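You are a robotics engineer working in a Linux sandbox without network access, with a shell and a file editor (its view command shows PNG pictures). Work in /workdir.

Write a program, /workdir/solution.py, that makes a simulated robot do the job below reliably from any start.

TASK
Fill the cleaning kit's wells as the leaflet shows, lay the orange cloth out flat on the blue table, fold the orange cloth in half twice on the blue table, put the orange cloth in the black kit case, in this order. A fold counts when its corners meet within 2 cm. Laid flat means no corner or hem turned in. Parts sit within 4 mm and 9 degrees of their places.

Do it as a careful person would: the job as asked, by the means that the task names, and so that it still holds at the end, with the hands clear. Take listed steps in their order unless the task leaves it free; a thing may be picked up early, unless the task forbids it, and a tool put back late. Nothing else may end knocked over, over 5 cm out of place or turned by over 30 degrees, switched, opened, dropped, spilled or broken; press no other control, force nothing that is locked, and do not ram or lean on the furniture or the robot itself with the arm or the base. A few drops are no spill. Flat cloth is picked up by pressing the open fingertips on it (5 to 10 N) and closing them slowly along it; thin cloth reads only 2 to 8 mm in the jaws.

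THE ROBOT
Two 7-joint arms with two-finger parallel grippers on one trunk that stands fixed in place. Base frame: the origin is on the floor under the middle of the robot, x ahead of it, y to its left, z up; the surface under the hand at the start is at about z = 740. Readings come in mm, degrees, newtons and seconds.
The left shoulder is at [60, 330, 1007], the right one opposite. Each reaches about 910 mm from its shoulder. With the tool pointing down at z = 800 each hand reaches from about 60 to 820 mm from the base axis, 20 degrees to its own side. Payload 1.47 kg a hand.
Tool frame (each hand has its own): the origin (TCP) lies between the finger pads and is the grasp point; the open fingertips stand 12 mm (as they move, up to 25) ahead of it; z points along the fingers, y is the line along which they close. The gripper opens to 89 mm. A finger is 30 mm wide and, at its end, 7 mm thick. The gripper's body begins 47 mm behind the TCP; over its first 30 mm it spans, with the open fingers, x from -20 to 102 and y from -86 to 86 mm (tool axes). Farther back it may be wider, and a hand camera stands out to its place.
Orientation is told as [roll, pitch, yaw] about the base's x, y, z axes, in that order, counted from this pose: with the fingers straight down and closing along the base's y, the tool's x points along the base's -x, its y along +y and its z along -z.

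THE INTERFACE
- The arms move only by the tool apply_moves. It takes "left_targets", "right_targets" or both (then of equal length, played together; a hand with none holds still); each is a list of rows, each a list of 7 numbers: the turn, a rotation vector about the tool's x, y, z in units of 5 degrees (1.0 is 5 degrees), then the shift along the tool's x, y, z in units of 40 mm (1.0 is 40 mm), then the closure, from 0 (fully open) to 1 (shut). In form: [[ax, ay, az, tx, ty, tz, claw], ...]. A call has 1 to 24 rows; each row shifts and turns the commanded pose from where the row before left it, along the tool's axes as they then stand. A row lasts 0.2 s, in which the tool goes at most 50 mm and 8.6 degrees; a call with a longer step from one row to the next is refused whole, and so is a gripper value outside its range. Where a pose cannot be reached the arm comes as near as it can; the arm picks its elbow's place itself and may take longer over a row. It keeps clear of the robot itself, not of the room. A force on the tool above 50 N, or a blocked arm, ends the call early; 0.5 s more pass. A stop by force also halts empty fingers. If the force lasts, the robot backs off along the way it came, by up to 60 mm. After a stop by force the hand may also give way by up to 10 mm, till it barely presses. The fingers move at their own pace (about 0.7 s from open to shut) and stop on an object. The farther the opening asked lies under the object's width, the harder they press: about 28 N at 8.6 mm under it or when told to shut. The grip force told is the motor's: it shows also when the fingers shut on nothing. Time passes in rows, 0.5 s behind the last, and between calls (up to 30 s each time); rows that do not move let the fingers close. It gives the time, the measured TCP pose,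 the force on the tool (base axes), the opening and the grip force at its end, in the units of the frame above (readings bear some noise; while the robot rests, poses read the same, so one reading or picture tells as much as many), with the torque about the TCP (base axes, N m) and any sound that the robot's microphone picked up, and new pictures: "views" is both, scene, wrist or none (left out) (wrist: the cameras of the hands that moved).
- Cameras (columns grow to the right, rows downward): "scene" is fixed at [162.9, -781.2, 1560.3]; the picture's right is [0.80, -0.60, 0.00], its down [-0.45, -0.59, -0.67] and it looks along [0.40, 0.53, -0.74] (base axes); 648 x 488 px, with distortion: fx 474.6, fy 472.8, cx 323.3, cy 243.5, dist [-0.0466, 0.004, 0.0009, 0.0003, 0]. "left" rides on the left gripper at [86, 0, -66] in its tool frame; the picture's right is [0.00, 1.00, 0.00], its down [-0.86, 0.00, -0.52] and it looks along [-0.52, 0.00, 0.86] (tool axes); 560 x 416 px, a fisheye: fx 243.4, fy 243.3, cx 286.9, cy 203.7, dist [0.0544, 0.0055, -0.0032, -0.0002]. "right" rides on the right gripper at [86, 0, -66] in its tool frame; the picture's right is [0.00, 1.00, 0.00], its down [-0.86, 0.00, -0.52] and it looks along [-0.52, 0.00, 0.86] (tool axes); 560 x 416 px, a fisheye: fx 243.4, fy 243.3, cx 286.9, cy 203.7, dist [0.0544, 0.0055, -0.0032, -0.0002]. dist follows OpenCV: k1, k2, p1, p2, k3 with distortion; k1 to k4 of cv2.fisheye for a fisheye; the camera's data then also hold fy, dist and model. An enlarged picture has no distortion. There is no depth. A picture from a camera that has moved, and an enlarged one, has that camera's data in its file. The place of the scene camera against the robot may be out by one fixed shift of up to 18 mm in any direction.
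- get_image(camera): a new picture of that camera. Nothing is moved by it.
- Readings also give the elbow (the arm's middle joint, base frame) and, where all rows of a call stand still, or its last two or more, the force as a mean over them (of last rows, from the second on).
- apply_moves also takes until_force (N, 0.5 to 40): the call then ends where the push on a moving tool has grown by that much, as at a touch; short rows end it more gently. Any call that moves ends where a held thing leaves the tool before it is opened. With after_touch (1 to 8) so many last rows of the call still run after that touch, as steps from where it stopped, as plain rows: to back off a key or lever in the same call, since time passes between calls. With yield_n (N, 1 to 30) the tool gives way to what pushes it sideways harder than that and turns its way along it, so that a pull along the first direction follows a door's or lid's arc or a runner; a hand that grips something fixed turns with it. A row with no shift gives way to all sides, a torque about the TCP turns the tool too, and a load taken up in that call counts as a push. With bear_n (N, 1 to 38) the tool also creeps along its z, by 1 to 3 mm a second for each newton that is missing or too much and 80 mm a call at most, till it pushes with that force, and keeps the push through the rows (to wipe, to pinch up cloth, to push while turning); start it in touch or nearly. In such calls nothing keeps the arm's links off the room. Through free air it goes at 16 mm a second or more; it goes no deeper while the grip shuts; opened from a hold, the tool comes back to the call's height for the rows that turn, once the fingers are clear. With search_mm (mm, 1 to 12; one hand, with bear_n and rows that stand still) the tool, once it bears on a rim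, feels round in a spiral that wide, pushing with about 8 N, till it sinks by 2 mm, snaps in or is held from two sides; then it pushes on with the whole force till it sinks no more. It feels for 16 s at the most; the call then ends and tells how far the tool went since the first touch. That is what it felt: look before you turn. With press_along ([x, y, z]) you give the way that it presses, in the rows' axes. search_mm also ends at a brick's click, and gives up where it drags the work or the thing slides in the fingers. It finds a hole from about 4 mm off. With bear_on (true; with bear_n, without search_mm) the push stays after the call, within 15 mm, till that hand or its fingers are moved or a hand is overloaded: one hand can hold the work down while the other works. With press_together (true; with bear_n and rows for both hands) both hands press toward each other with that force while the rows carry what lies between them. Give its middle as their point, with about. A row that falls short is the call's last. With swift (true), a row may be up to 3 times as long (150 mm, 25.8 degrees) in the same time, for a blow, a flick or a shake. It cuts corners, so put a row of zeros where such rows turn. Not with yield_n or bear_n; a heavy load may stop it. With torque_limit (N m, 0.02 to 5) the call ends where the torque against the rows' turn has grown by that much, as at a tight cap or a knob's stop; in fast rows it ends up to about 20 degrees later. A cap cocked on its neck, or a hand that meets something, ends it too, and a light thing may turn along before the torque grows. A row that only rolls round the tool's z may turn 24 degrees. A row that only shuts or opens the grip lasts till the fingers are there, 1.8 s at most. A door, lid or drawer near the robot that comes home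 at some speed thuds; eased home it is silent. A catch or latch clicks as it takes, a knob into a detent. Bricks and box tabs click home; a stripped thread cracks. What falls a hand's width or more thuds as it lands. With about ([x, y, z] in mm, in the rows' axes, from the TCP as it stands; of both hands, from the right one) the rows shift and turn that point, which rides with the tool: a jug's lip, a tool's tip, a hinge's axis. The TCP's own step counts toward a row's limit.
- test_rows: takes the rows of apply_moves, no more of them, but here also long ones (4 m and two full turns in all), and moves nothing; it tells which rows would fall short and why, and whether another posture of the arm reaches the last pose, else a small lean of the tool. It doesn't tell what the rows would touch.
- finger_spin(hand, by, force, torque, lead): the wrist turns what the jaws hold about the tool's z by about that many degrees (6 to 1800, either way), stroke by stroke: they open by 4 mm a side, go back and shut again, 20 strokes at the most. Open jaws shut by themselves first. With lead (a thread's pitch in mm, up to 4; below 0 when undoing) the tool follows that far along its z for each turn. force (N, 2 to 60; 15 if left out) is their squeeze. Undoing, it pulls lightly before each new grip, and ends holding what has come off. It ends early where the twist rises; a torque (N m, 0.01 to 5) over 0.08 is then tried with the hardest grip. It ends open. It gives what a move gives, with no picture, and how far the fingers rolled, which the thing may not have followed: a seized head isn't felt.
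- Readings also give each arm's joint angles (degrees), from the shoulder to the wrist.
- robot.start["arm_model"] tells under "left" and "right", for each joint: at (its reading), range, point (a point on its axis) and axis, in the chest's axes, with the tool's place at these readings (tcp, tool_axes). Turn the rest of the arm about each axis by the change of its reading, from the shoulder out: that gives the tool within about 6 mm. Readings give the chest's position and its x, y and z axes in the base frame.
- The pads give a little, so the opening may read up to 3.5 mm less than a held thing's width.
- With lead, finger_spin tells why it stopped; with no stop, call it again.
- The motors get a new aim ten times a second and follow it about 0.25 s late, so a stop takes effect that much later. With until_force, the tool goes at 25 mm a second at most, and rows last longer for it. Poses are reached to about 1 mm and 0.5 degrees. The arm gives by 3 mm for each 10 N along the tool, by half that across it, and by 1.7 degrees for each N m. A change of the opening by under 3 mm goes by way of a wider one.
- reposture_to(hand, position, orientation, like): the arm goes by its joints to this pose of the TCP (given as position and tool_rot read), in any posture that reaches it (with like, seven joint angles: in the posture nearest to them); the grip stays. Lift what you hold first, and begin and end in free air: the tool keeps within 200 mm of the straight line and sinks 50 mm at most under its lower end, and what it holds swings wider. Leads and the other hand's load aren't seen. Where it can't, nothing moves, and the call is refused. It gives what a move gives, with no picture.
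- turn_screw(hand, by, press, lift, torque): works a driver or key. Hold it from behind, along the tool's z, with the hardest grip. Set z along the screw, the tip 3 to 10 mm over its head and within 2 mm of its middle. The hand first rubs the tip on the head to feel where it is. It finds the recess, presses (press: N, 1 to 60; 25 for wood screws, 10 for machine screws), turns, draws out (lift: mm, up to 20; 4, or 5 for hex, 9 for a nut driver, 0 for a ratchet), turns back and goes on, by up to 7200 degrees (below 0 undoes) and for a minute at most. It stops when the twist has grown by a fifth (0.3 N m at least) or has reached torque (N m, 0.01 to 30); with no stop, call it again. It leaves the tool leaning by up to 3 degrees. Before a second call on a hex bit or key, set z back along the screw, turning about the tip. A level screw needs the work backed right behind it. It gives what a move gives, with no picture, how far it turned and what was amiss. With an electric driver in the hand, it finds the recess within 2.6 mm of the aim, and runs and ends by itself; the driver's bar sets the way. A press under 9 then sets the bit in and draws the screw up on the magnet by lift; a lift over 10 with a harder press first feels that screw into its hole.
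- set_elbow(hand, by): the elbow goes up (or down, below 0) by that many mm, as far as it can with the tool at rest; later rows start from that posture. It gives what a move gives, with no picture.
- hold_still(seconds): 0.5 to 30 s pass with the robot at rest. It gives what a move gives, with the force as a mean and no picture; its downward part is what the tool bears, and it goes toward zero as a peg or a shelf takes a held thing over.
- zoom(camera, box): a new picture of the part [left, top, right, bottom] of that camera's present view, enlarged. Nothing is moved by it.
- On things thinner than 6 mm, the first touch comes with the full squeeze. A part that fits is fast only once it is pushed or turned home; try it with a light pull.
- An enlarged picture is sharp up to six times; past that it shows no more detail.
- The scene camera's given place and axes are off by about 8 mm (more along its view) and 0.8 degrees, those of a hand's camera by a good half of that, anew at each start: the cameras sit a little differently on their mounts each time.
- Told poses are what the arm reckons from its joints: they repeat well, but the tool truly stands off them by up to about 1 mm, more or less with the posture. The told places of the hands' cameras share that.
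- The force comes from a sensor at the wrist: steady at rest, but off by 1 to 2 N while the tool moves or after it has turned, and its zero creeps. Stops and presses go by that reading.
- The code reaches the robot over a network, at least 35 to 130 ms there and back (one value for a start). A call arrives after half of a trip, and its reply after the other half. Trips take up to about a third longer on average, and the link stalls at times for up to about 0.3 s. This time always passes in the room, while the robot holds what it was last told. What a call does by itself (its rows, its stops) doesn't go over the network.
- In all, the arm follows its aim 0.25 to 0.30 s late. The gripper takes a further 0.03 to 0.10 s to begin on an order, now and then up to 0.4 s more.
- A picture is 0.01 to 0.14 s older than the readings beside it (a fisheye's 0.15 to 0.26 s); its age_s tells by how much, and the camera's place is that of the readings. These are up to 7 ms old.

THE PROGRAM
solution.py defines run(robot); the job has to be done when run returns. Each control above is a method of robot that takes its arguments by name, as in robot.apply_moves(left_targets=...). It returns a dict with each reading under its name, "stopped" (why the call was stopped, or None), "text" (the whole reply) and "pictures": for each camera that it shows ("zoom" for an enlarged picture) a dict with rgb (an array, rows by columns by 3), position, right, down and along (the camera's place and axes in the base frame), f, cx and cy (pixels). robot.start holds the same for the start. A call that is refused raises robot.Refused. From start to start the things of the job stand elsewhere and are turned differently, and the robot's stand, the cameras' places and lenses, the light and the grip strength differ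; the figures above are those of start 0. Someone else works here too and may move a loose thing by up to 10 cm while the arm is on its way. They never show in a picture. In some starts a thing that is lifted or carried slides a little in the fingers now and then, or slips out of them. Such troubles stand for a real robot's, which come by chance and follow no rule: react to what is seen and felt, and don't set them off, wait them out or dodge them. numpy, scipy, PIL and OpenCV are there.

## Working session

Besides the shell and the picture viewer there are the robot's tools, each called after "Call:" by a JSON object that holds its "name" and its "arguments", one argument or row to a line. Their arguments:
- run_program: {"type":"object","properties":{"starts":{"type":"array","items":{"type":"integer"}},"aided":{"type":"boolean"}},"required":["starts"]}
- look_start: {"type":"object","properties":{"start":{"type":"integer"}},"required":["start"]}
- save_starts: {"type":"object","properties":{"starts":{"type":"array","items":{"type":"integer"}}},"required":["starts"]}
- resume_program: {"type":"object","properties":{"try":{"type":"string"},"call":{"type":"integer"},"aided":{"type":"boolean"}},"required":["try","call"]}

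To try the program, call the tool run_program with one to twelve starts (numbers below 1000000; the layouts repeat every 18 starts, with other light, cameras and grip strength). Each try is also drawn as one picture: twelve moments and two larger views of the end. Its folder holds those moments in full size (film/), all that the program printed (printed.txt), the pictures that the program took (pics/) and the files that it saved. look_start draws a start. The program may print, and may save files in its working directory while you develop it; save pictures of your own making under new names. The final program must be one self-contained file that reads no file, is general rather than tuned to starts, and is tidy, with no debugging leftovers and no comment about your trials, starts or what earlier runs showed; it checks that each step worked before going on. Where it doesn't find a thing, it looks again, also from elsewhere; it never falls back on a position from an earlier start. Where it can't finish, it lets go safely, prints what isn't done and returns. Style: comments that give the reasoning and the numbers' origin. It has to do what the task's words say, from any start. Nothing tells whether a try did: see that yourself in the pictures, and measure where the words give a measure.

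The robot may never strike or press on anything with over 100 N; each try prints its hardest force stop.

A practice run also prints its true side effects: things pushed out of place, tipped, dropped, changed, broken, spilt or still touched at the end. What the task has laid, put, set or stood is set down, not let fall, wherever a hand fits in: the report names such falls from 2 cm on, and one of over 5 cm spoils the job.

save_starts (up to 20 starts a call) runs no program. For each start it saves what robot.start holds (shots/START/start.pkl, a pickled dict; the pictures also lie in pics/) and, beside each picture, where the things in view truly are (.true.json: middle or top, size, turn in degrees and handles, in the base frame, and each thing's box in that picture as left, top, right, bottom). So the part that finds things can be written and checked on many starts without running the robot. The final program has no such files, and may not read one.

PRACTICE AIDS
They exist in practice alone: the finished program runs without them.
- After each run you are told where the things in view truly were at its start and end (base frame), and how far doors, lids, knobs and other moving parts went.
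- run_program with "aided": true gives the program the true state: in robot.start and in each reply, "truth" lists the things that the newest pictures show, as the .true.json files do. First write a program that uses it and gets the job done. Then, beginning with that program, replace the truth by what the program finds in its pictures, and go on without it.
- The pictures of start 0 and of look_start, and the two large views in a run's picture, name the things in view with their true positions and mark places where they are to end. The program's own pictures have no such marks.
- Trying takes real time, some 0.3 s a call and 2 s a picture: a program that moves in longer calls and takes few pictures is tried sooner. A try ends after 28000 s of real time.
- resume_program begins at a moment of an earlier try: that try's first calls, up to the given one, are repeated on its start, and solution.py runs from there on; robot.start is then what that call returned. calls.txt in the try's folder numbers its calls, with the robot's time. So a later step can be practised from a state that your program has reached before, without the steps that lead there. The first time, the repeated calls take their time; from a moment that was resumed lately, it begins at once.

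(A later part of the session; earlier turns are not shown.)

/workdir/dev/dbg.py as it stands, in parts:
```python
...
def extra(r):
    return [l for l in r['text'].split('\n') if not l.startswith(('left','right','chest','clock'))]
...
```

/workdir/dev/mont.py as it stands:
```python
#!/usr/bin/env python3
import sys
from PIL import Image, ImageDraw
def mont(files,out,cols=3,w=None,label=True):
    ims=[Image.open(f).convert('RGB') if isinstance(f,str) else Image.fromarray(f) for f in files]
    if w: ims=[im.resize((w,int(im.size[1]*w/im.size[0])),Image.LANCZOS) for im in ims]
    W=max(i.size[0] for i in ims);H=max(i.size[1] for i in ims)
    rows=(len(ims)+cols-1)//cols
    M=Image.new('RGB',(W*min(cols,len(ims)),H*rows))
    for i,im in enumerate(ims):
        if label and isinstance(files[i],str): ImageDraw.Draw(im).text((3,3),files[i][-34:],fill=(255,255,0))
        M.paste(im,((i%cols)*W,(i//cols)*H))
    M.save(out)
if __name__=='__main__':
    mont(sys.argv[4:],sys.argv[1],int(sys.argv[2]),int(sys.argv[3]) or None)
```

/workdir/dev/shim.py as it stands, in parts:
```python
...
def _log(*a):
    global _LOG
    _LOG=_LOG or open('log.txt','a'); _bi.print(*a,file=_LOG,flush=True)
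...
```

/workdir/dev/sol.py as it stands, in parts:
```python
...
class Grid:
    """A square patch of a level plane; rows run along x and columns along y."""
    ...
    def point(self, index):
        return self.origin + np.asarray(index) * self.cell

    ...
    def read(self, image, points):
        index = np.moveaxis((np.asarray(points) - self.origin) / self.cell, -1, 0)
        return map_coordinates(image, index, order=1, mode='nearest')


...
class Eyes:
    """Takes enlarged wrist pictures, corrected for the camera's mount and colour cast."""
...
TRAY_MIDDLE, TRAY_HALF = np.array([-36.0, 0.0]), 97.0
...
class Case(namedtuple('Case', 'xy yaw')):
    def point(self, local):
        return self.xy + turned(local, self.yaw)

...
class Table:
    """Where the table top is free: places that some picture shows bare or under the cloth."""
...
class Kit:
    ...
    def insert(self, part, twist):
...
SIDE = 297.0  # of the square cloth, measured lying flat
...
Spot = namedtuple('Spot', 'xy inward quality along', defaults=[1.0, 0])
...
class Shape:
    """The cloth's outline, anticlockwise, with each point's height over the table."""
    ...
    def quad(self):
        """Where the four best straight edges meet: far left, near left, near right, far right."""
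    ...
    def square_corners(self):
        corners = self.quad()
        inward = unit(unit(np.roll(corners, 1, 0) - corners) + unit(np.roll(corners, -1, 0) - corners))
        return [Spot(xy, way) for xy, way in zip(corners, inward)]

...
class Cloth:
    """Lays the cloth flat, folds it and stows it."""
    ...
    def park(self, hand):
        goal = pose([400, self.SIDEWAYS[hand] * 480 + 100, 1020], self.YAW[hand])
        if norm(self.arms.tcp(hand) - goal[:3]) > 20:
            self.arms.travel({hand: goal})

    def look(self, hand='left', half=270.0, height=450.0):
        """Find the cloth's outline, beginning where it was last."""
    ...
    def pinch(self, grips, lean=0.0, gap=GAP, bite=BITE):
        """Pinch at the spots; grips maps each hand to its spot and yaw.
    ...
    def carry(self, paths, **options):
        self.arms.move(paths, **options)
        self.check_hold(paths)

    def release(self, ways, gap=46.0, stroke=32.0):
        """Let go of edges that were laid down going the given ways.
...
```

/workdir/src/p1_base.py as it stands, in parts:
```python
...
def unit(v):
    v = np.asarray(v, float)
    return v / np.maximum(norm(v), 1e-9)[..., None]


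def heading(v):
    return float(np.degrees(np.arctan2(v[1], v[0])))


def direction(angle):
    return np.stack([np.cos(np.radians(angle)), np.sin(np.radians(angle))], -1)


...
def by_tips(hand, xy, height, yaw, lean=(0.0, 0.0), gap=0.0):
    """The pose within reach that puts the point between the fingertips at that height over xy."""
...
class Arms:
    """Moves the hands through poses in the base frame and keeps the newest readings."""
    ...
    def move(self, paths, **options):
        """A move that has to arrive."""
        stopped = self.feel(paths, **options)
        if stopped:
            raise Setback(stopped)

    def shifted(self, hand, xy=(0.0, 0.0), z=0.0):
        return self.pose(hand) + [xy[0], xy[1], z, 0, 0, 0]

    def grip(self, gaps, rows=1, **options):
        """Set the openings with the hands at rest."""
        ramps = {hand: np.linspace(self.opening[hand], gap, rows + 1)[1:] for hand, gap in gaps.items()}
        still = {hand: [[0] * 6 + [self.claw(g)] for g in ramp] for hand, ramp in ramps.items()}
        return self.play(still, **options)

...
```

View /workdir/pics/a.png

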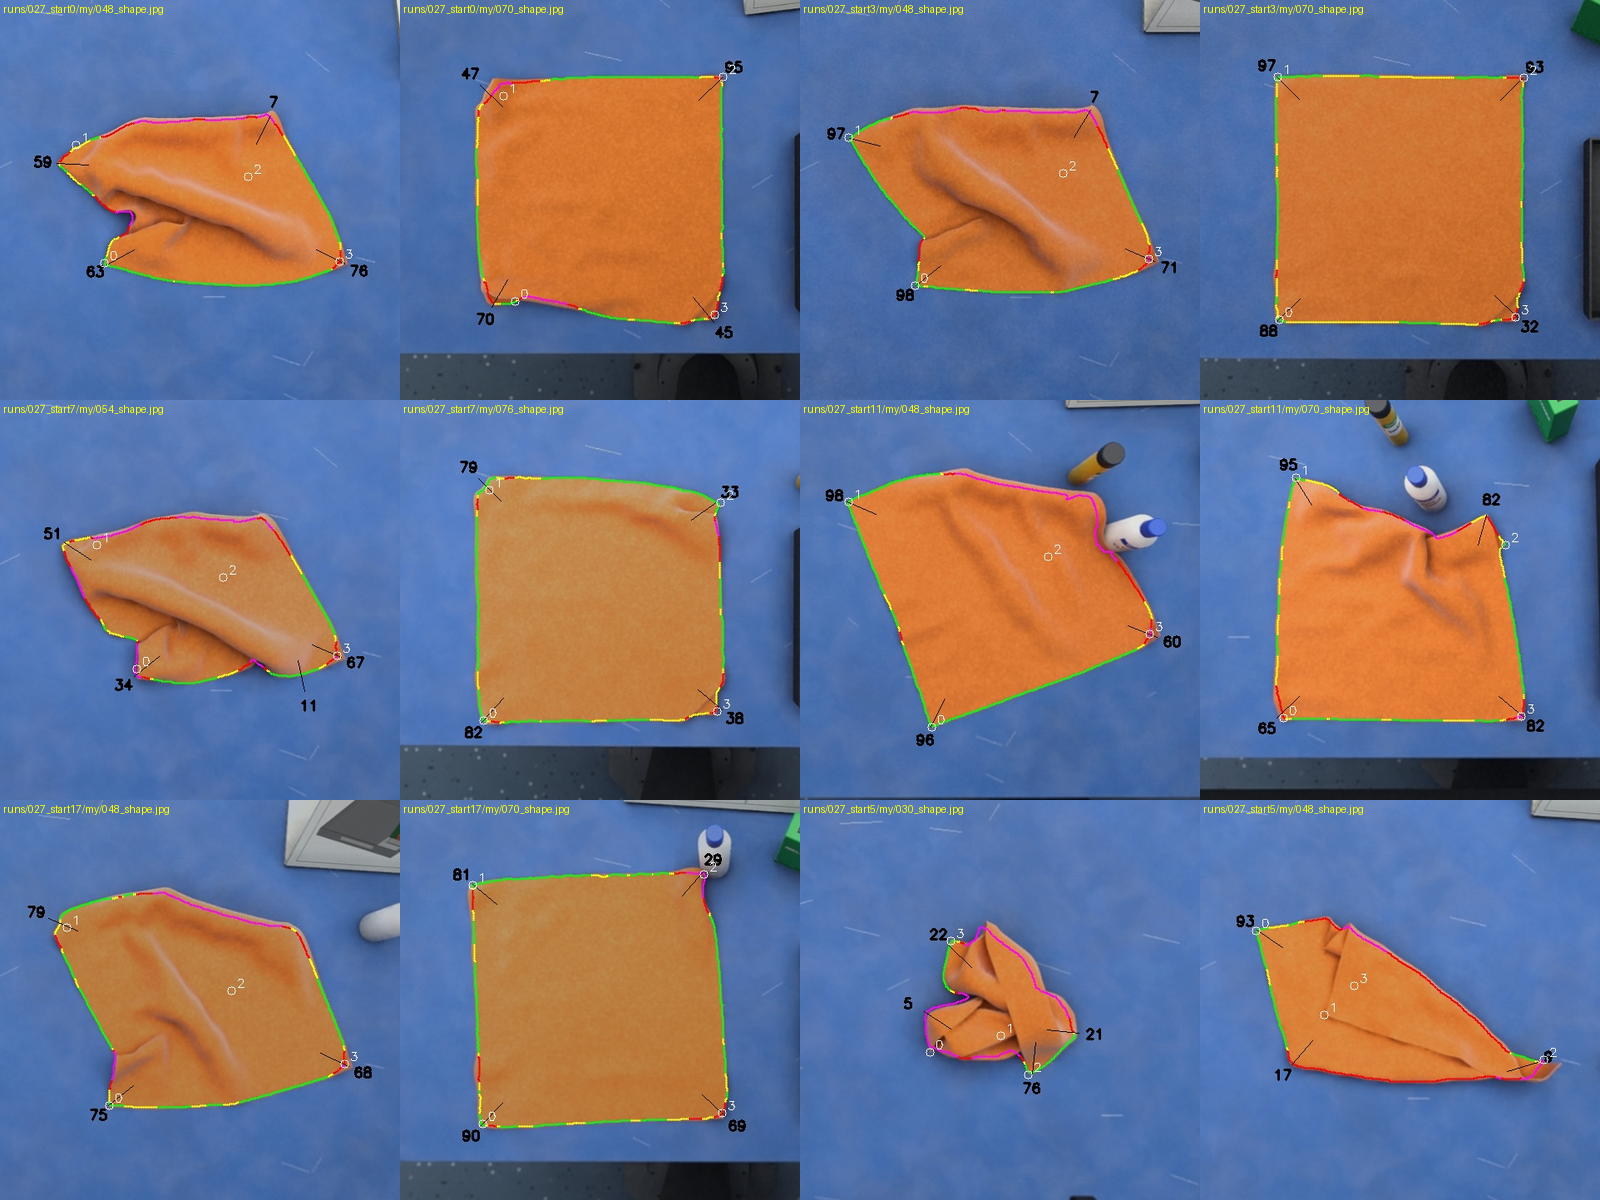

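```bash
cd /workdir && cat > dev/C <<'E'
#!/bin/bash
# C run pattern : only calls where the cloth moved, compact
/workdir/dev/L $1 "${2:-.}" 900 | sed -E 's/\|(solv|swab|reel|black)[^|]*//g; s/\{[^}]*\} //; s/, /,/g; s/\|orange//; s/ F\[[^]]*\]//g; s/ +/ /g' | cut -c1-${3:-220}
E
chmod +x dev/C; dev/C 027_start3 "fold.*orange"; dev/C 027_start17 "fold.*orange"; python3 - <<'E'
import sys,pickle,glob; sys.path.insert(0,'dev')
from sol import *
from mont import mont
ims=[]
for r in (3,17):
    fs=sorted(glob.glob(f'runs/027_start{r}/my/*shape.pkl'))[-2:]
    P=[pickle.load(open(f,'rb'))[0] for f in fs]
    ims+=[P[0][1]['rgb'],P[1][0]['rgb'],P[1][2]['rgb']]
mont(ims,'pics/a.png',3,530)
E
```

```text
74 136.9 fold_once>pinch>grip l[525,199,766][0,0,-90] g3.2 r[522,-58,766][0,0,90] g2.9 ([400,220,741,651,219,741,654,-79,745,400,-67,752],0.87)
76 139.9 fold_once>carry l[523,200,912][0,0,-90] g2.9 r[521,-58,912][0,0,90] g2.9 ([512,215,756,514,214,757,518,-79,753,500,-68,761],0.11)
77 144.3 fold_once>carry l[429,206,795][0,0,-90] g2.9 r[429,-50,795][0,0,90] g2.9 ([549,221,741,556,223,741,552,-64,765,544,-70,741],0.47)
78 146.1 fold_once>release l[407,206,795][0,0,-90] g46.4 r[405,-50,795][0,0,90] g45.6 ([549,221,741,556,223,741,552,-65,765,545,-71,741],0.51)
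91 168.2 fold_again>pinch l[500,187,766][5,1,179] g6.8 ([544,196,741,550,202,741,551,-66,766,545,-71,741],0.47)
93 174.5 fold_again>carry l[495,-36,774][0,0,179] g7.2 ([539,-25,751,546,-21,752,555,-68,758,543,-73,741],0.26)
94 176.5 fold_again>release l[494,-61,774][0,-1,179] g49.6 ([539,-55,765,546,-71,769,555,-72,755,544,-73,741],0.26)
73 133.3 fold_once>pinch>grip l[471,226,764][0,0,-88] g49.9 r[481,-30,764][0,0,92] g49.9 ([325,236,741,612,248,741,625,-30,741,339,-53,753],0.98)
74 143.2 fold_once>pinch>grip l[472,225,766][0,0,-88] g2.6 r[482,-30,766][0,0,92] g3.8 ([347,240,741,594,250,741,615,-46,741,358,-50,753],0.89)
76 146.4 fold_once>carry l[470,225,913][0,0,-88] g2.6 r[480,-32,911][0,0,92] g2.6 ([470,241,757,471,237,765,491,-53,754,466,-47,757],0.1)
77 150.9 fold_once>carry l[377,210,794][0,0,-90] g2.6 r[377,-45,795][0,0,90] g2.6 ([493,227,744,498,226,741,501,-70,747,497,-64,741],0.46)
78 152.8 fold_once>release l[354,209,794][0,0,-90] g45.4 r[354,-45,794][0,0,90] g45.4 ([494,227,745,499,226,742,502,-70,747,497,-64,741],0.5)
91 176.3 fold_again>pinch l[445,194,766][5,0,179] g6.4 ([486,209,743,492,208,743,502,-70,747,497,-64,741],0.46)
93 182.7 fold_again>carry l[442,-34,774][0,0,180] g6.4 ([486,-18,754,492,-19,755,502,-70,748,497,-64,741],0.24)
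94 184.8 fold_again>release l[441,-59,774][0,0,180] g49.6 ([487,-60,762,492,-64,764,502,-70,744,498,-64,741],0.25)
```

View /workdir/pics/a.png

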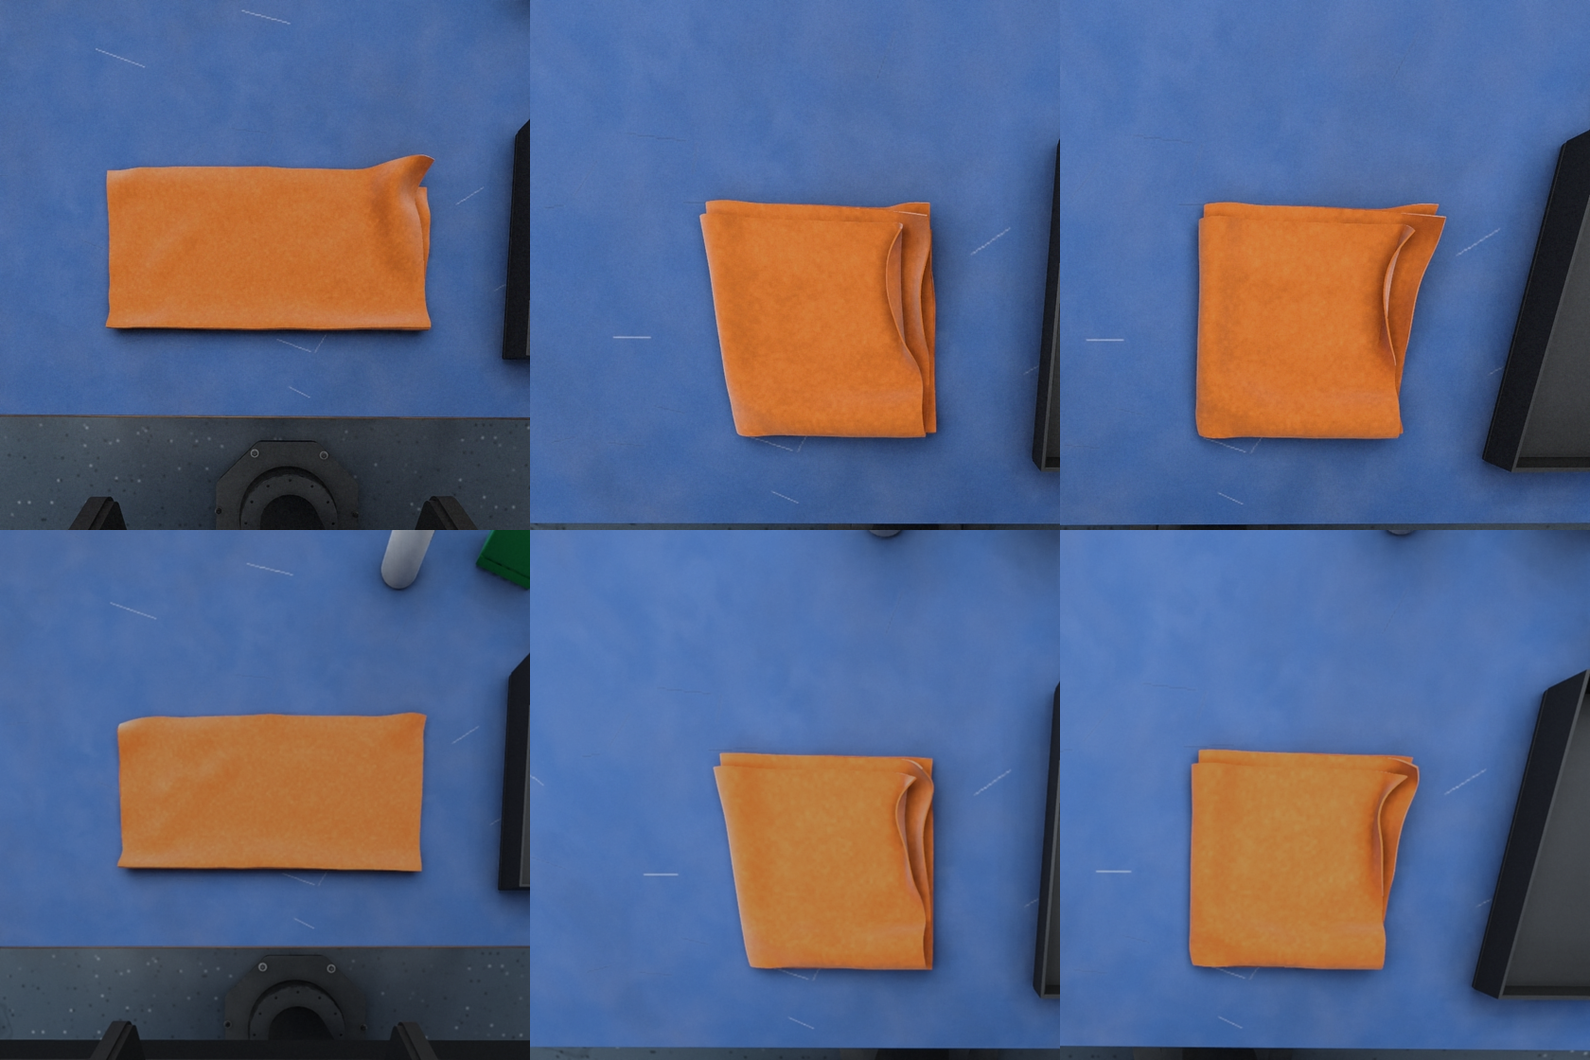

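```bash
cd /workdir
grep -n "look\|SHAPE" runs/027_start17/log.txt | cut -c1-90 | sed -n 12,24p; ls runs/027_start17/my runs/027_start3/my
cat >> dev/x.py <<'E'
def restore(robot,name):
    import glob
    arms=Arms(robot); eyes=Eyes(arms)
    eyes.mount,eyes.gain,free,case=_pickle.load(open(glob.glob(f'/workdir/runs/{name}/my/*ctx.pkl')[0],'rb'))
    table=Table([]); table.free=free
    return arms,eyes,Cloth(arms,eyes,table,Case(*case),np.array([500.,100.]))
def old_shape(name,call):
    pics,c,half,t=_pickle.load(open(f'/workdir/runs/{name}/my/{call:03d}_shape.pkl','rb')); return Shape(pics,Grid(c,half))
def variant():
    import fcntl
    with open('/workdir/dev/queue','r+') as f:
        fcntl.flock(f,fcntl.LOCK_EX); L=f.read().strip().split('\n'); f.seek(0); f.truncate(); f.write('\n'.join(L[1:]))
    _log('VARIANT',L[0]); return eval('dict('+L[0]+')')
E
cat > dev/e3.py <<'E'

def fold2(self,shape,off=62,high=12,short=36,lean=0,bite=36,arc=75,iron=1,**_):
    arms, hand = self.arms, 'left'
    far_left, near_left, near_right, far_right = shape.quad()
    start, goal = (far + off * unit(near - far) for far, near in ((far_left, near_left), (far_right, near_right)))
    way = unit(goal - start); yaw = heading(way) + 270
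    self.pinch({hand: (Spot(start, way), yaw)}, lean=5, bite=bite)
    a0, b0 = start + bite * way, goal - short * way
    path = [by_tips(hand, a0 + (b0 - a0) * (1 - np.cos(a)) / 2, arc * np.sin(a) + high * a / np.pi, yaw, -way*lean*a/np.pi)
           for a in np.linspace(0, np.pi, 13)[1:]]
    self.carry({hand: path}, step=18)
    self.where = (far_right + near_right) / 2 - way * SIDE / 4
    self.release({hand: way}, gap=50, stroke=0)
    if iron:
        for o in (off,25):
            e=far_right+o*unit(near_right-far_right)
            arms.move({hand:[by_tips(hand,e-way*60,60,yaw),by_tips(hand,e-way*60,18,yaw)]},gaps={hand:0})
            arms.move({hand:by_tips(hand,e-way*8,15,yaw)},step=8)
            arms.grip({hand:0},rows=8,bear_n=8)
            arms.move({hand: arms.shifted(hand, z=60)}, step=20)
def stow_spine(self,shape,gap=65,bite2=58,**_):
    arms,hand=self.arms,'right'
    self.park('left')
    FL,NL,NR,FR=shape.quad(); mid=(FL+NL)/2; inward=unit((NR+FR)/2-mid); yaw=heading(inward)+450
    self.pinch({hand:(Spot(mid,inward),yaw)},gap=gap,bite=bite2)
    tray=self.case.point(TRAY_MIDDLE); way=direction(-90)
    c=mid+inward*bite2
    self.carry({hand:[by_tips(hand,c,13,yaw),by_tips(hand,tray-way*230,13,180)]},step=15,turn=7)
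    self.carry({hand:[by_tips(hand,tray+way*d,z,180) for d,z in((-160,15),(-125,43),(-65,43),(0,30),(46-(bite2-36),18))]},step=12)
    self.where=tray
    self.release({hand:way},gap=40,stroke=0)
def stow_corner(self,shape,gap=65,bite2=55,**_):
    arms,hand=self.arms,'right'
    self.park('left')
    spot=shape.square_corners()[1]; yaw=heading(spot.inward)+90+180
    self.pinch({hand:(spot,yaw)},gap=gap,bite=bite2)
    tray=self.case.point(TRAY_MIDDLE); way=direction(-135)
    c=spot.xy+spot.inward*bite2
    self.carry({hand:[by_tips(hand,c,13,yaw),by_tips(hand,tray-direction(-105)*230,13,345)]},step=15,turn=7)
    self.carry({hand:[by_tips(hand,tray+direction(a)*d,z,450+a) for a,d,z in((-107,-170,15),(-110,-135,43),(-118,-65,43),(-130,0,33),(-135,105-bite2+8,18))]},step=12)
    self.where=tray
    self.release({hand:way},gap=36,stroke=0)
def run(robot):
    v=variant(); arms,eyes,cloth=restore(robot,v['run'])
    fold2(cloth,old_shape(v['run'],v['call']),**v)
    s=cloth.look(half=150,height=300)
    globals()['stow_'+v['stow']](cloth,s,**v)
    cloth.look('right',half=150,height=330)
E
cat > dev/queue <<'E'
run='027_start17',call=86,off=62,high=40,short=48,stow='spine'
run='027_start17',call=86,off=100,high=40,short=48,stow='corner'
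E
dev/B dev/e3.py
```

```text
52:67 121.1 look>views>travel  l[252, 82, 1091][0, 27, -180] g89.0 F[0, 1, 0]  
53:69 123.5 look>views>travel  l[401, -40, 1106][0, 13, 180] g89.0 F[-1, 0, 0]  
54:SHAPE area 0.977 0.98 corners [([323, 239], 0.9, 0, 3), ([613, 249], 0.82, 1, 1), ([334
65:81 157.8 look>park>travel  r[401, -380, 1019][0, 0, 90] g45.4 F[0, 0, -1]  
66:82 161.6 look>views>travel  l[350, 172, 986][0, 13, -180] g89.0 F[0, 0, 0]  
67:84 163.7 look>views>travel  l[248, 81, 972][0, 27, 180] g89.0 F[0, 1, 0]  
68:86 165.8 look>views>travel  l[352, -7, 986][0, 13, -180] g89.0 F[0, 0, 0]  
69:SHAPE area 0.503 0.5 corners [([500, -69], 0.73, 2, 1), ([499, 228], 0.72, 1, 1), ([354
79:97 188.9 look>views>travel  l[359, -78, 956][0, 13, 180] g89.0 F[0, 0, 0]  
80:99 190.9 look>views>travel  l[268, 4, 942][0, 27, -180] g89.0 F[0, 1, 0]  
81:101 192.8 look>views>travel  l[360, 86, 957][0, 13, -180] g89.0 F[0, 0, 0]  
82:SHAPE area 0.252 0.25 corners [([503, 80], 0.65, 0, 140), ([502, -69], 0.6, 2, 0), ([35
runs/027_start17/my:
017_cal.pkl
023_ctx.pkl
030_shape.jpg
030_shape.pkl
048_shape.jpg
048_shape.pkl
070_shape.jpg
070_shape.pkl
087_shape.jpg
087_shape.pkl
102_shape.jpg
102_shape.pkl

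runs/027_start3/my:
017_cal.pkl
023_ctx.pkl
030_shape.jpg
030_shape.pkl
048_shape.jpg
048_shape.pkl
070_shape.jpg
070_shape.pkl
087_shape.jpg
087_shape.pkl
102_shape.jpg
102_shape.pkl
1142 dev/sol.py
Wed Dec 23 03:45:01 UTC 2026
```

```bash
cd /workdir && sed -i 's/call=86/call=87/' dev/queue
```

```text
(no output)
```

Call:
{"name": "resume_program", "arguments": {
  "try": "027_start17",
  "call": 87,
  "aided": true
}}

```text
start 17: the program ran to its end; ended at 253 s after 45 calls; force stops 0; side effects: none; picture: runs/028_start17/film.png
truly, at the start (base frame, mm): solvent bottle middle [636.0, -43.0, 784.0], turned 52.0 degrees; swab tube middle [583.0, -204.0, 781.0], turned 61.0 degrees; reel cleaner middle [641.0, -145.0, 776.0], turned -114.0 degrees; orange cloth middle [522.0, 184.0, 758.0], its own corners [[458.0, 257.0, 741.0], [483.0, 198.0, 741.0], [522.0, 52.0, 741.0], [607.0, 278.0, 741.0]], 34% lying open; blue table top [630.0, 0.0, 740.0], turned -90.0 degrees; black kit case top [440.0, -254.0, 744.0], turned -90.0 degrees; black kit case middle [440.0, -290.0, 755.0], turned -90.0 degrees; leaflet middle [791.0, -152.0, 873.0], turned -94.0 degrees
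truly, at the end (base frame, mm): solvent bottle middle [636.0, -43.0, 784.0], turned 52.0 degrees; swab tube middle [583.0, -204.0, 781.0], turned 61.0 degrees; reel cleaner middle [641.0, -145.0, 776.0], turned -114.0 degrees; orange cloth middle [438.0, -245.0, 751.0], its own corners [[374.0, -189.0, 755.0], [373.0, -180.0, 765.0], [365.0, -175.0, 750.0], [371.0, -175.0, 745.0]], 23% lying open; blue table top [630.0, 0.0, 740.0], turned -90.0 degrees; black kit case top [440.0, -254.0, 744.0], turned -90.0 degrees; black kit case middle [440.0, -290.0, 755.0], turned -90.0 degrees; leaflet middle [791.0, -152.0, 873.0], turned -94.0 degrees
```

Call:
{"name": "resume_program", "arguments": {
  "try": "027_start17",
  "call": 87,
  "aided": true
}}

```text
start 17: the program ran to its end; ended at 250 s after 44 calls; force stops 0; side effects: none; picture: runs/029_start17/film.png
truly, at the start (base frame, mm): solvent bottle middle [636.0, -43.0, 784.0], turned 52.0 degrees; swab tube middle [583.0, -204.0, 781.0], turned 61.0 degrees; reel cleaner middle [641.0, -145.0, 776.0], turned -114.0 degrees; orange cloth middle [522.0, 184.0, 758.0], its own corners [[458.0, 257.0, 741.0], [483.0, 198.0, 741.0], [522.0, 52.0, 741.0], [607.0, 278.0, 741.0]], 34% lying open; blue table top [630.0, 0.0, 740.0], turned -90.0 degrees; black kit case top [440.0, -254.0, 744.0], turned -90.0 degrees; black kit case middle [440.0, -290.0, 755.0], turned -90.0 degrees; leaflet middle [791.0, -152.0, 873.0], turned -94.0 degrees
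truly, at the end (base frame, mm): solvent bottle middle [636.0, -43.0, 784.0], turned 52.0 degrees; swab tube middle [583.0, -204.0, 781.0], turned 61.0 degrees; reel cleaner middle [641.0, -145.0, 776.0], turned -114.0 degrees; orange cloth middle [432.0, -230.0, 750.0], its own corners [[473.0, -164.0, 757.0], [486.0, -164.0, 762.0], [474.0, -155.0, 784.0], [467.0, -145.0, 779.0]], 26% lying open; blue table top [630.0, 0.0, 740.0], turned -90.0 degrees; black kit case top [440.0, -254.0, 744.0], turned -90.0 degrees; black kit case middle [440.0, -290.0, 755.0], turned -90.0 degrees; leaflet middle [791.0, -152.0, 873.0], turned -94.0 degrees
```

```bash
cd /workdir; for r in 028 029; do dev/C ${r}_start17 "VARI|CRASH|orange" 200; done
```

```text
VARIANT run='027_start17',call=87,off=62,high=40,short=48,stow='spine'
7 176.8 fold2>pinch l[444,194,766][5,0,179] g7.7 ([482,211,745,489,211,745,502,-70,747,497,-64,741],0.47)
9 183.1 fold2>carry l[442,-23,802][0,0,179] g7.7 ([481,-5,778,483,-2,780,502,-70,747,498,-64,741],0.25)
10 185.2 fold2>release l[441,-48,802][0,0,179] g50.6 ([491,-64,757,492,-67,763,502,-70,744,498,-64,741],0.25)
14 190.8 fold2 l[441,-62,779][0,0,179] g0.0 ([492,-65,756,494,-68,761,502,-70,745,498,-64,741],0.25)
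15 193.1 fold2>grip l[442,-63,768][0,0,179] g0.0 ([494,-65,752,496,-71,757,503,-70,744,499,-65,741],0.26)
16 194.4 fold2 l[441,-62,824][0,0,179] g0.0 ([493,-64,755,494,-69,761,503,-70,744,498,-65,741],0.26)
18 197.9 fold2 l[478,-64,779][0,0,180] g0.0 ([494,-65,752,496,-70,758,503,-70,744,499,-65,741],0.26)
19 200.2 fold2>grip l[479,-64,768][0,0,180] g0.0 ([496,-65,743,502,-74,745,503,-71,741,499,-65,740],0.26)
20 201.5 fold2 l[478,-63,823][0,0,180] g0.0 ([494,-64,753,496,-70,759,503,-70,745,499,-65,741],0.26)
31 225.5 stow_spine>pinch>grip r[431,55,762][0,0,0] g66.6 ([495,-64,753,496,-69,759,503,-70,745,499,-65,741],0.26)
32 229.2 stow_spine>pinch r[432,26,768][0,0,0] g8.3 ([495,-63,753,497,-69,759,503,-69,745,499,-63,741],0.19)
34 235.6 stow_spine>carry r[436,-23,771][0,0,-159] g6.4 ([340,30,750,333,35,761,323,32,744,330,28,741],0.2)
35 236.9 stow_spine>carry r[438,-28,770][0,0,180] g6.4 ([365,54,750,360,62,761,350,62,745,355,57,741],0.2)
36 242.4 stow_spine>carry r[440,-278,783][0,0,-180] g6.4 ([375,-190,755,373,-181,765,365,-176,750,371,-175,745],0.2)
37 244.1 stow_spine>release r[440,-298,783][0,0,-180] g39.7 ([374,-189,755,373,-180,765,365,-175,750,371,-175,745],0.23)
VARIANT run='027_start17',call=87,off=100,high=40,short=48,stow='corner'
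7 177.0 fold2>pinch l[407,193,766][5,0,180] g7.7 ([485,224,741,492,222,741,502,-70,747,497,-64,741],0.47)
9 183.2 fold2>carry l[404,-22,803][0,0,179] g7.7 ([474,16,762,478,11,760,502,-70,747,497,-64,741],0.25)
10 185.4 fold2>release l[404,-47,803][0,0,180] g49.9 ([487,-67,753,488,-73,757,502,-70,746,498,-64,741],0.26)
14 191.4 fold2 l[403,-62,779][0,0,179] g0.0 ([487,-67,754,488,-73,758,502,-70,746,498,-64,741],0.26)
15 193.7 fold2>grip l[405,-63,768][0,0,179] g0.0 ([488,-67,754,489,-73,758,503,-70,746,498,-64,741],0.26)
16 195.0 fold2 l[404,-62,824][0,0,179] g0.0 ([488,-67,753,489,-73,757,503,-70,745,498,-64,741],0.26)
18 198.8 fold2 l[479,-63,780][0,0,180] g0.0 ([488,-67,752,490,-73,756,503,-70,745,498,-64,741],0.26)
19 201.1 fold2>grip l[480,-64,768][0,0,180] g0.0 ([488,-68,743,495,-76,742,503,-70,741,498,-64,740],0.26)
20 202.4 fold2 l[479,-63,823][0,0,180] g0.0 ([488,-67,751,491,-73,756,503,-70,745,498,-64,741],0.26)
31 224.8 stow_corner>pinch r[395,42,768][0,0,-137] g7.7 ([486,-68,751,489,-75,756,501,-71,745,497,-65,741],0.24)
33 230.2 stow_corner>carry r[499,-34,773][0,0,-15] g3.8 ([600,65,752,609,66,756,605,78,744,600,73,741],0.25)
34 235.7 stow_corner>carry r[415,-278,788][0,0,-43] g3.8 ([480,-160,771,494,-163,775,481,-165,799,471,-137,789],0.23)
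35 236.8 stow_corner>carry r[398,-295,782][0,0,-45] g3.8 ([469,-166,756,486,-165,762,474,-154,784,467,-145,778],0.25)
36 238.5 stow_corner>release r[386,-308,782][0,0,-45] g35.8 ([473,-164,757,486,-164,762,474,-154,784,467,-145,778],0.26)
38 240.7 stow_corner>release r[385,-307,843][0,0,-45] g35.5 ([473,-164,757,486,-164,762,474,-155,784,467,-145,779],0.26)
```

```bash
cd /workdir
for r in 0 3 7 11 17; do echo == $r; dev/C 027_start$r "lay_by.*orange" 200 | grep -v "travel\|grip" | cut -d' ' -f1,3-; done
```

```text
== 0
34 lay_by_one>pinch l[679,285,766][0,1,172] g2.3 ([572,295,746,615,216,741,558,186,755,679,286,742],0.25)
36 lay_by_one>carry l[671,470,1179][-9,14,159] g2.3 ([645,542,898,721,509,785,679,427,927,677,472,1156],0.14)
37 lay_by_one>carry l[528,61,774][0,0,160] g2.3 ([516,320,741,658,354,744,620,147,741,529,61,750],0.58)
38 lay_by_one>release l[520,39,774][0,0,160] g45.5 ([516,320,741,658,354,743,620,147,741,523,48,756],0.59)
40 lay_by_one>release l[509,9,772][0,0,160] g45.5 ([516,320,741,658,354,744,620,147,741,516,32,747],0.59)
42 lay_by_one>release l[509,10,821][0,0,160] g45.5 ([516,320,741,658,354,743,620,147,741,518,37,754],0.59)
50 lay_by_two>pinch l[519,307,774][0,0,-151] g54.9 r[520,40,774][0,0,153] g55.1 ([515,321,741,658,354,743,620,147,741,518,37,754],0.59)
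52 lay_by_two>pinch l[534,284,768][0,0,-150] g4.7 r[533,65,766][0,0,153] g2.9 ([525,278,742,658,354,743,620,147,741,532,66,757],0.56)
54 lay_by_two>carry l[534,282,903][0,0,-150] g1.6 r[532,65,902][0,0,153] g2.9 ([521,278,873,668,307,742,596,114,741,531,66,893],0.5)
55 lay_by_two>carry l[540,247,1080][0,-35,-90] g1.6 r[540,13,1080][0,-35,90] g2.9 ([539,218,1061,486,205,804,546,-13,794,539,21,1073],0.13)
56 lay_by_two l[539,265,1080][0,-35,-90] g1.6 r[540,-5,1080][0,-35,90] g2.9 ['stopped in row 6 (left hand): touch'] ([536,236,1061,497,234,800,528,-9,794,539,3,1074],0.09)
57 lay_by_two>carry l[714,263,1071][5,-35,-91] g1.6 r[712,-3,1070][-7,-38,92] g2.9 ([715,233,1051,696,225,789,723,-8,784,713,5,1065],0.12)
58 lay_by_two>carry l[397,247,775][0,0,-135] g1.6 r[398,12,774][0,0,135] g2.9 ([397,234,744,640,250,741,663,-14,746,396,13,765],0.91)
59 lay_by_two>release l[381,263,774][0,0,-135] g45.5 r[382,-5,774][0,0,135] g45.5 ([404,227,746,640,250,741,663,-14,746,383,2,758],0.93)
61 lay_by_two>release l[358,286,772][0,0,-135] g45.5 r[359,-27,772][0,0,135] g45.5 ([393,236,741,640,250,741,663,-14,747,374,-8,748],0.95)
63 lay_by_two>release l[360,286,820][0,0,-135] g45.5 r[359,-27,821][0,0,135] g45.5 ([393,236,741,640,250,741,663,-14,747,377,-4,754],0.95)
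== 3
32 lay_by_one>pinch l[542,337,774][0,0,171] g55.3 ([413,243,752,482,205,743,538,124,784,544,348,741],0.29)
34 lay_by_one>pinch l[540,311,766][0,0,171] g2.5 ([413,243,753,482,205,743,543,122,784,539,311,742],0.28)
36 lay_by_one>carry l[675,418,1178][-8,14,159] g2.5 ([650,501,910,725,461,787,671,378,923,681,419,1155],0.16)
37 lay_by_one>carry l[532,9,774][0,0,160] g2.5 ([490,264,741,668,344,741,625,86,741,532,9,750],0.68)
38 lay_by_one>release l[525,-12,774][0,0,160] g45.6 ([490,264,741,668,344,741,625,86,741,531,4,752],0.7)
40 lay_by_one>release l[513,-42,772][0,0,160] g45.6 ([490,264,741,668,344,741,625,86,741,519,-23,749],0.7)
42 lay_by_one>release l[513,-42,820][0,0,160] g45.6 ([490,264,741,668,344,741,625,86,741,522,-17,757],0.7)
52 lay_by_two>pinch l[516,234,767][0,0,-141] g2.9 r[536,11,766][-1,0,156] g2.5 ([516,234,746,668,344,741,626,84,741,536,11,760],0.66)
54 lay_by_two>carry l[516,234,903][0,0,-141] g2.5 r[535,12,900][0,0,156] g2.5 ([515,233,882,683,308,741,613,37,741,535,12,894],0.63)
55 lay_by_two>carry l[544,199,1080][0,-35,-90] g2.5 r[543,-42,1080][0,-35,90] g2.5 ([544,186,1064,536,208,788,505,-64,799,543,-38,1076],0.13)
56 lay_by_two l[543,221,1080][0,-35,-90] g2.5 r[543,-65,1080][0,-35,90] g2.5 ['stopped in row 7 (right hand): touch'] ([543,207,1064,528,200,785,525,-87,795,543,-61,1076],0.06)
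57 lay_by_two>carry l[718,218,1070][4,-36,-91] g2.5 r[717,-63,1070][-5,-37,92] g2.5 ([719,204,1054,721,199,775,713,-80,784,717,-59,1065],0.12)
58 lay_by_two>carry l[402,203,774][0,0,-135] g2.5 r[401,-49,774][0,0,135] g2.5 ([400,201,752,670,217,741,669,-79,746,401,-48,768],0.97)
59 lay_by_two>release l[386,220,774][0,0,-135] g46.4 r[385,-65,774][0,0,135] g46.4 ([378,215,741,670,217,741,669,-79,746,386,-64,757],0.99)
61 lay_by_two>release l[364,243,772][0,0,-135] g46.4 r[363,-87,772][0,0,135] g46.4 ([378,215,741,670,217,741,669,-79,746,379,-70,748],0.99)
63 lay_by_two>release l[364,242,822][0,0,-135] g46.4 r[363,-86,821][0,0,135] g46.4 ([378,215,741,670,217,741,669,-79,746,381,-69,751],0.99)
== 7
38 lay_by_one>pinch l[597,321,774][0,0,-168] g55.2 ([465,248,745,535,204,743,538,179,763,597,333,741],0.28)
40 lay_by_one>pinch l[605,296,766][0,0,-168] g2.4 ([465,248,744,535,204,743,538,180,762,608,297,742],0.26)
42 lay_by_one>carry l[621,432,1178][-4,7,160] g2.4 ([596,525,920,656,451,787,631,399,923,628,432,1155],0.14)
43 lay_by_one>carry l[477,21,775][0,0,160] g2.4 ([452,239,741,602,289,744,562,135,741,480,20,751],0.55)
44 lay_by_one>release l[469,-1,775][0,0,160] g45.6 ([452,239,741,601,287,747,562,135,741,478,19,751],0.56)
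46 lay_by_one>release l[458,-31,772][0,0,160] g45.6 ([452,239,741,601,287,747,562,135,741,465,-7,748],0.57)
48 lay_by_one>release l[458,-30,820][0,0,160] g45.6 ([452,239,741,601,287,747,562,135,741,468,-2,755],0.56)
58 lay_by_two>pinch l[468,212,768][0,1,-142] g7.9 r[483,28,766][0,0,157] g2.4 ([452,202,749,602,286,747,562,133,741,484,28,760],0.54)
60 lay_by_two>carry l[467,212,904][0,0,-142] g7.9 r[481,28,901][0,0,157] g2.4 ([450,202,885,593,249,744,549,92,741,482,28,895],0.56)
61 lay_by_two>carry l[488,192,1080][0,-35,-90] g7.9 r[487,-11,1080][0,-35,90] g2.4 ([485,166,1075,470,180,801,463,-47,797,487,-8,1076],0.18)
62 lay_by_two l[488,233,1080][0,-35,-90] g7.9 r[488,-53,1080][0,-35,90] g2.4 ['stopped in row 11 (right hand): touch'] ([485,206,1077,461,202,803,481,-66,794,488,-49,1076],0.07)
63 lay_by_two>carry l[662,231,1072][0,-35,-90] g7.9 r[663,-51,1070][0,-35,90] g2.4 ([660,203,1068,630,205,794,643,-66,784,663,-47,1066],0.09)
64 lay_by_two>carry l[346,213,773][0,0,-134] g7.9 r[345,-37,776][0,0,135] g2.4 ([330,201,757,590,216,741,573,-60,741,345,-37,770],0.94)
65 lay_by_two>release l[330,230,773][0,0,-135] g46.0 r[328,-52,776][0,0,135] g46.4 ([313,219,741,589,216,741,574,-62,742,325,-56,753],0.96)
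67 lay_by_two>release l[308,252,771][0,0,-135] g46.0 r[306,-74,773][0,0,135] g46.4 ([311,222,741,589,216,741,574,-62,742,323,-58,749],0.97)
69 lay_by_two>release l[307,252,822][0,0,-135] g46.0 r[306,-75,821][0,0,135] g46.4 ([312,223,741,589,216,741,574,-62,742,323,-58,747],0.96)
== 11
32 lay_by_one>pinch l[543,476,774][0,0,164] g55.2 ([398,460,741,461,399,741,403,354,751,546,483,741],0.26)
34 lay_by_one>pinch l[537,451,765][0,0,164] g2.8 ([398,460,741,461,400,741,403,353,749,539,453,742],0.25)
36 lay_by_one>carry l[582,433,1180][0,0,160] g2.8 ([530,524,915,598,425,774,568,371,915,584,434,1156],0.14)
37 lay_by_one>carry l[431,21,776][0,0,160] g2.8 ([316,270,741,587,370,741,521,130,741,434,21,751],0.83)
38 lay_by_one>release l[422,-1,775][0,0,160] g45.6 ([316,270,741,587,370,741,521,130,741,433,20,752],0.83)
40 lay_by_one>release l[411,-30,774][0,0,160] g45.6 ([316,270,741,587,370,741,521,130,741,428,7,758],0.84)
52 lay_by_two>pinch l[351,253,766][0,0,-117] g2.5 r[439,35,766][0,0,160] g1.9 ([351,253,741,587,371,741,521,130,741,435,36,767],0.8)
54 lay_by_two>carry l[350,253,903][0,0,-117] g2.5 r[439,34,901][0,0,160] g2.5 ([350,252,879,519,361,741,513,126,741,434,36,902],0.67)
55 lay_by_two>carry l[443,218,1080][0,-35,-90] g1.9 r[444,-37,1080][0,-35,90] g1.9 ([444,203,1061,458,234,792,448,-59,790,444,-35,1083],0.14)
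56 lay_by_two l[444,235,1080][0,-35,-90] g1.9 r[444,-56,1080][0,-35,90] g1.9 ['stopped in row 6 (left hand): touch'] ([444,220,1061,441,240,791,441,-51,786,444,-55,1081],0.07)
57 lay_by_two>carry l[618,231,1071][0,-35,-90] g1.9 r[618,-52,1070][0,-35,90] g1.9 ([619,217,1053,581,242,785,573,-23,782,618,-51,1072],0.27)
58 lay_by_two>carry l[302,218,774][0,0,-135] g1.9 r[301,-38,775][0,0,135] g1.9 ([301,217,750,568,219,741,487,-33,741,300,-38,776],0.79)
59 lay_by_two>release l[287,235,773][0,0,-135] g45.6 r[286,-54,775][0,0,135] g45.6 ([281,231,751,568,219,741,487,-33,741,281,-52,756],0.81)
61 lay_by_two>release l[264,257,772][0,0,-135] g45.6 r[262,-77,773][0,0,135] g45.6 ([279,233,747,568,219,741,487,-33,741,278,-56,748],0.81)
63 lay_by_two>release l[264,256,822][0,0,-135] g45.6 r[263,-77,822][0,0,135] g45.6 ([279,234,746,568,219,741,487,-33,741,281,-52,755],0.81)
== 17
34 lay_by_one>pinch l[598,244,766][0,0,164] g2.6 ([458,256,741,483,198,741,522,52,741,600,244,741],0.33)
36 lay_by_one>carry l[628,426,1178][-4,6,160] g2.6 ([578,519,909,666,432,780,610,390,917,633,426,1154],0.13)
37 lay_by_one>carry l[479,12,776][0,0,160] g2.6 ([424,275,741,636,325,741,560,127,741,482,12,752],0.74)
38 lay_by_one>release l[471,-10,776][0,0,160] g46.1 ([422,274,741,636,325,741,560,126,741,481,11,752],0.75)
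40 lay_by_one>release l[461,-39,774][0,0,160] g46.1 ([422,274,741,636,325,741,560,126,741,470,-13,749],0.76)
42 lay_by_one>release l[460,-39,820][0,0,160] g46.1 ([422,274,741,636,325,741,560,127,741,472,-9,754],0.75)
52 lay_by_two>pinch l[448,245,766][1,0,-140] g2.6 r[485,19,766][0,0,154] g1.9 ([448,245,741,636,325,741,560,126,741,484,21,757],0.72)
54 lay_by_two>carry l[447,244,902][0,0,-140] g1.9 r[485,19,904][0,0,154] g1.9 ([446,244,877,632,319,741,539,122,741,484,20,895],0.64)
55 lay_by_two>carry l[492,205,1080][0,-35,-90] g1.9 r[492,-40,1081][0,-35,90] g1.9 ([492,190,1060,496,238,805,513,-51,780,492,-34,1074],0.13)
56 lay_by_two l[491,228,1081][0,-35,-90] g1.9 r[491,-64,1080][0,-35,90] g1.9 ['stopped in row 7 (left hand): touch'] ([491,213,1061,480,237,802,479,-52,780,491,-57,1073],0.08)
57 lay_by_two>carry l[667,224,1071][0,-35,-90] g1.9 r[667,-62,1071][0,-35,90] g1.9 ([666,209,1052,666,236,793,626,-27,780,667,-56,1064],0.11)
58 lay_by_two>carry l[350,210,774][0,0,-135] g1.9 r[349,-45,775][0,0,135] g1.9 ([349,210,750,612,248,741,625,-30,741,348,-44,766],0.96)
59 lay_by_two>release l[334,227,774][0,0,-135] g46.4 r[333,-60,775][0,0,135] g46.4 ([326,232,741,612,248,741,625,-30,741,338,-52,753],0.98)
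61 lay_by_two>release l[311,249,772][0,0,-135] g46.4 r[310,-83,773][0,0,135] g46.4 ([326,235,741,612,248,741,625,-30,741,338,-52,753],0.98)
63 lay_by_two>release l[311,249,822][0,0,-135] g46.4 r[310,-84,821][0,0,135] g46.4 ([325,236,741,612,248,741,625,-30,741,338,-52,753],0.98)
```

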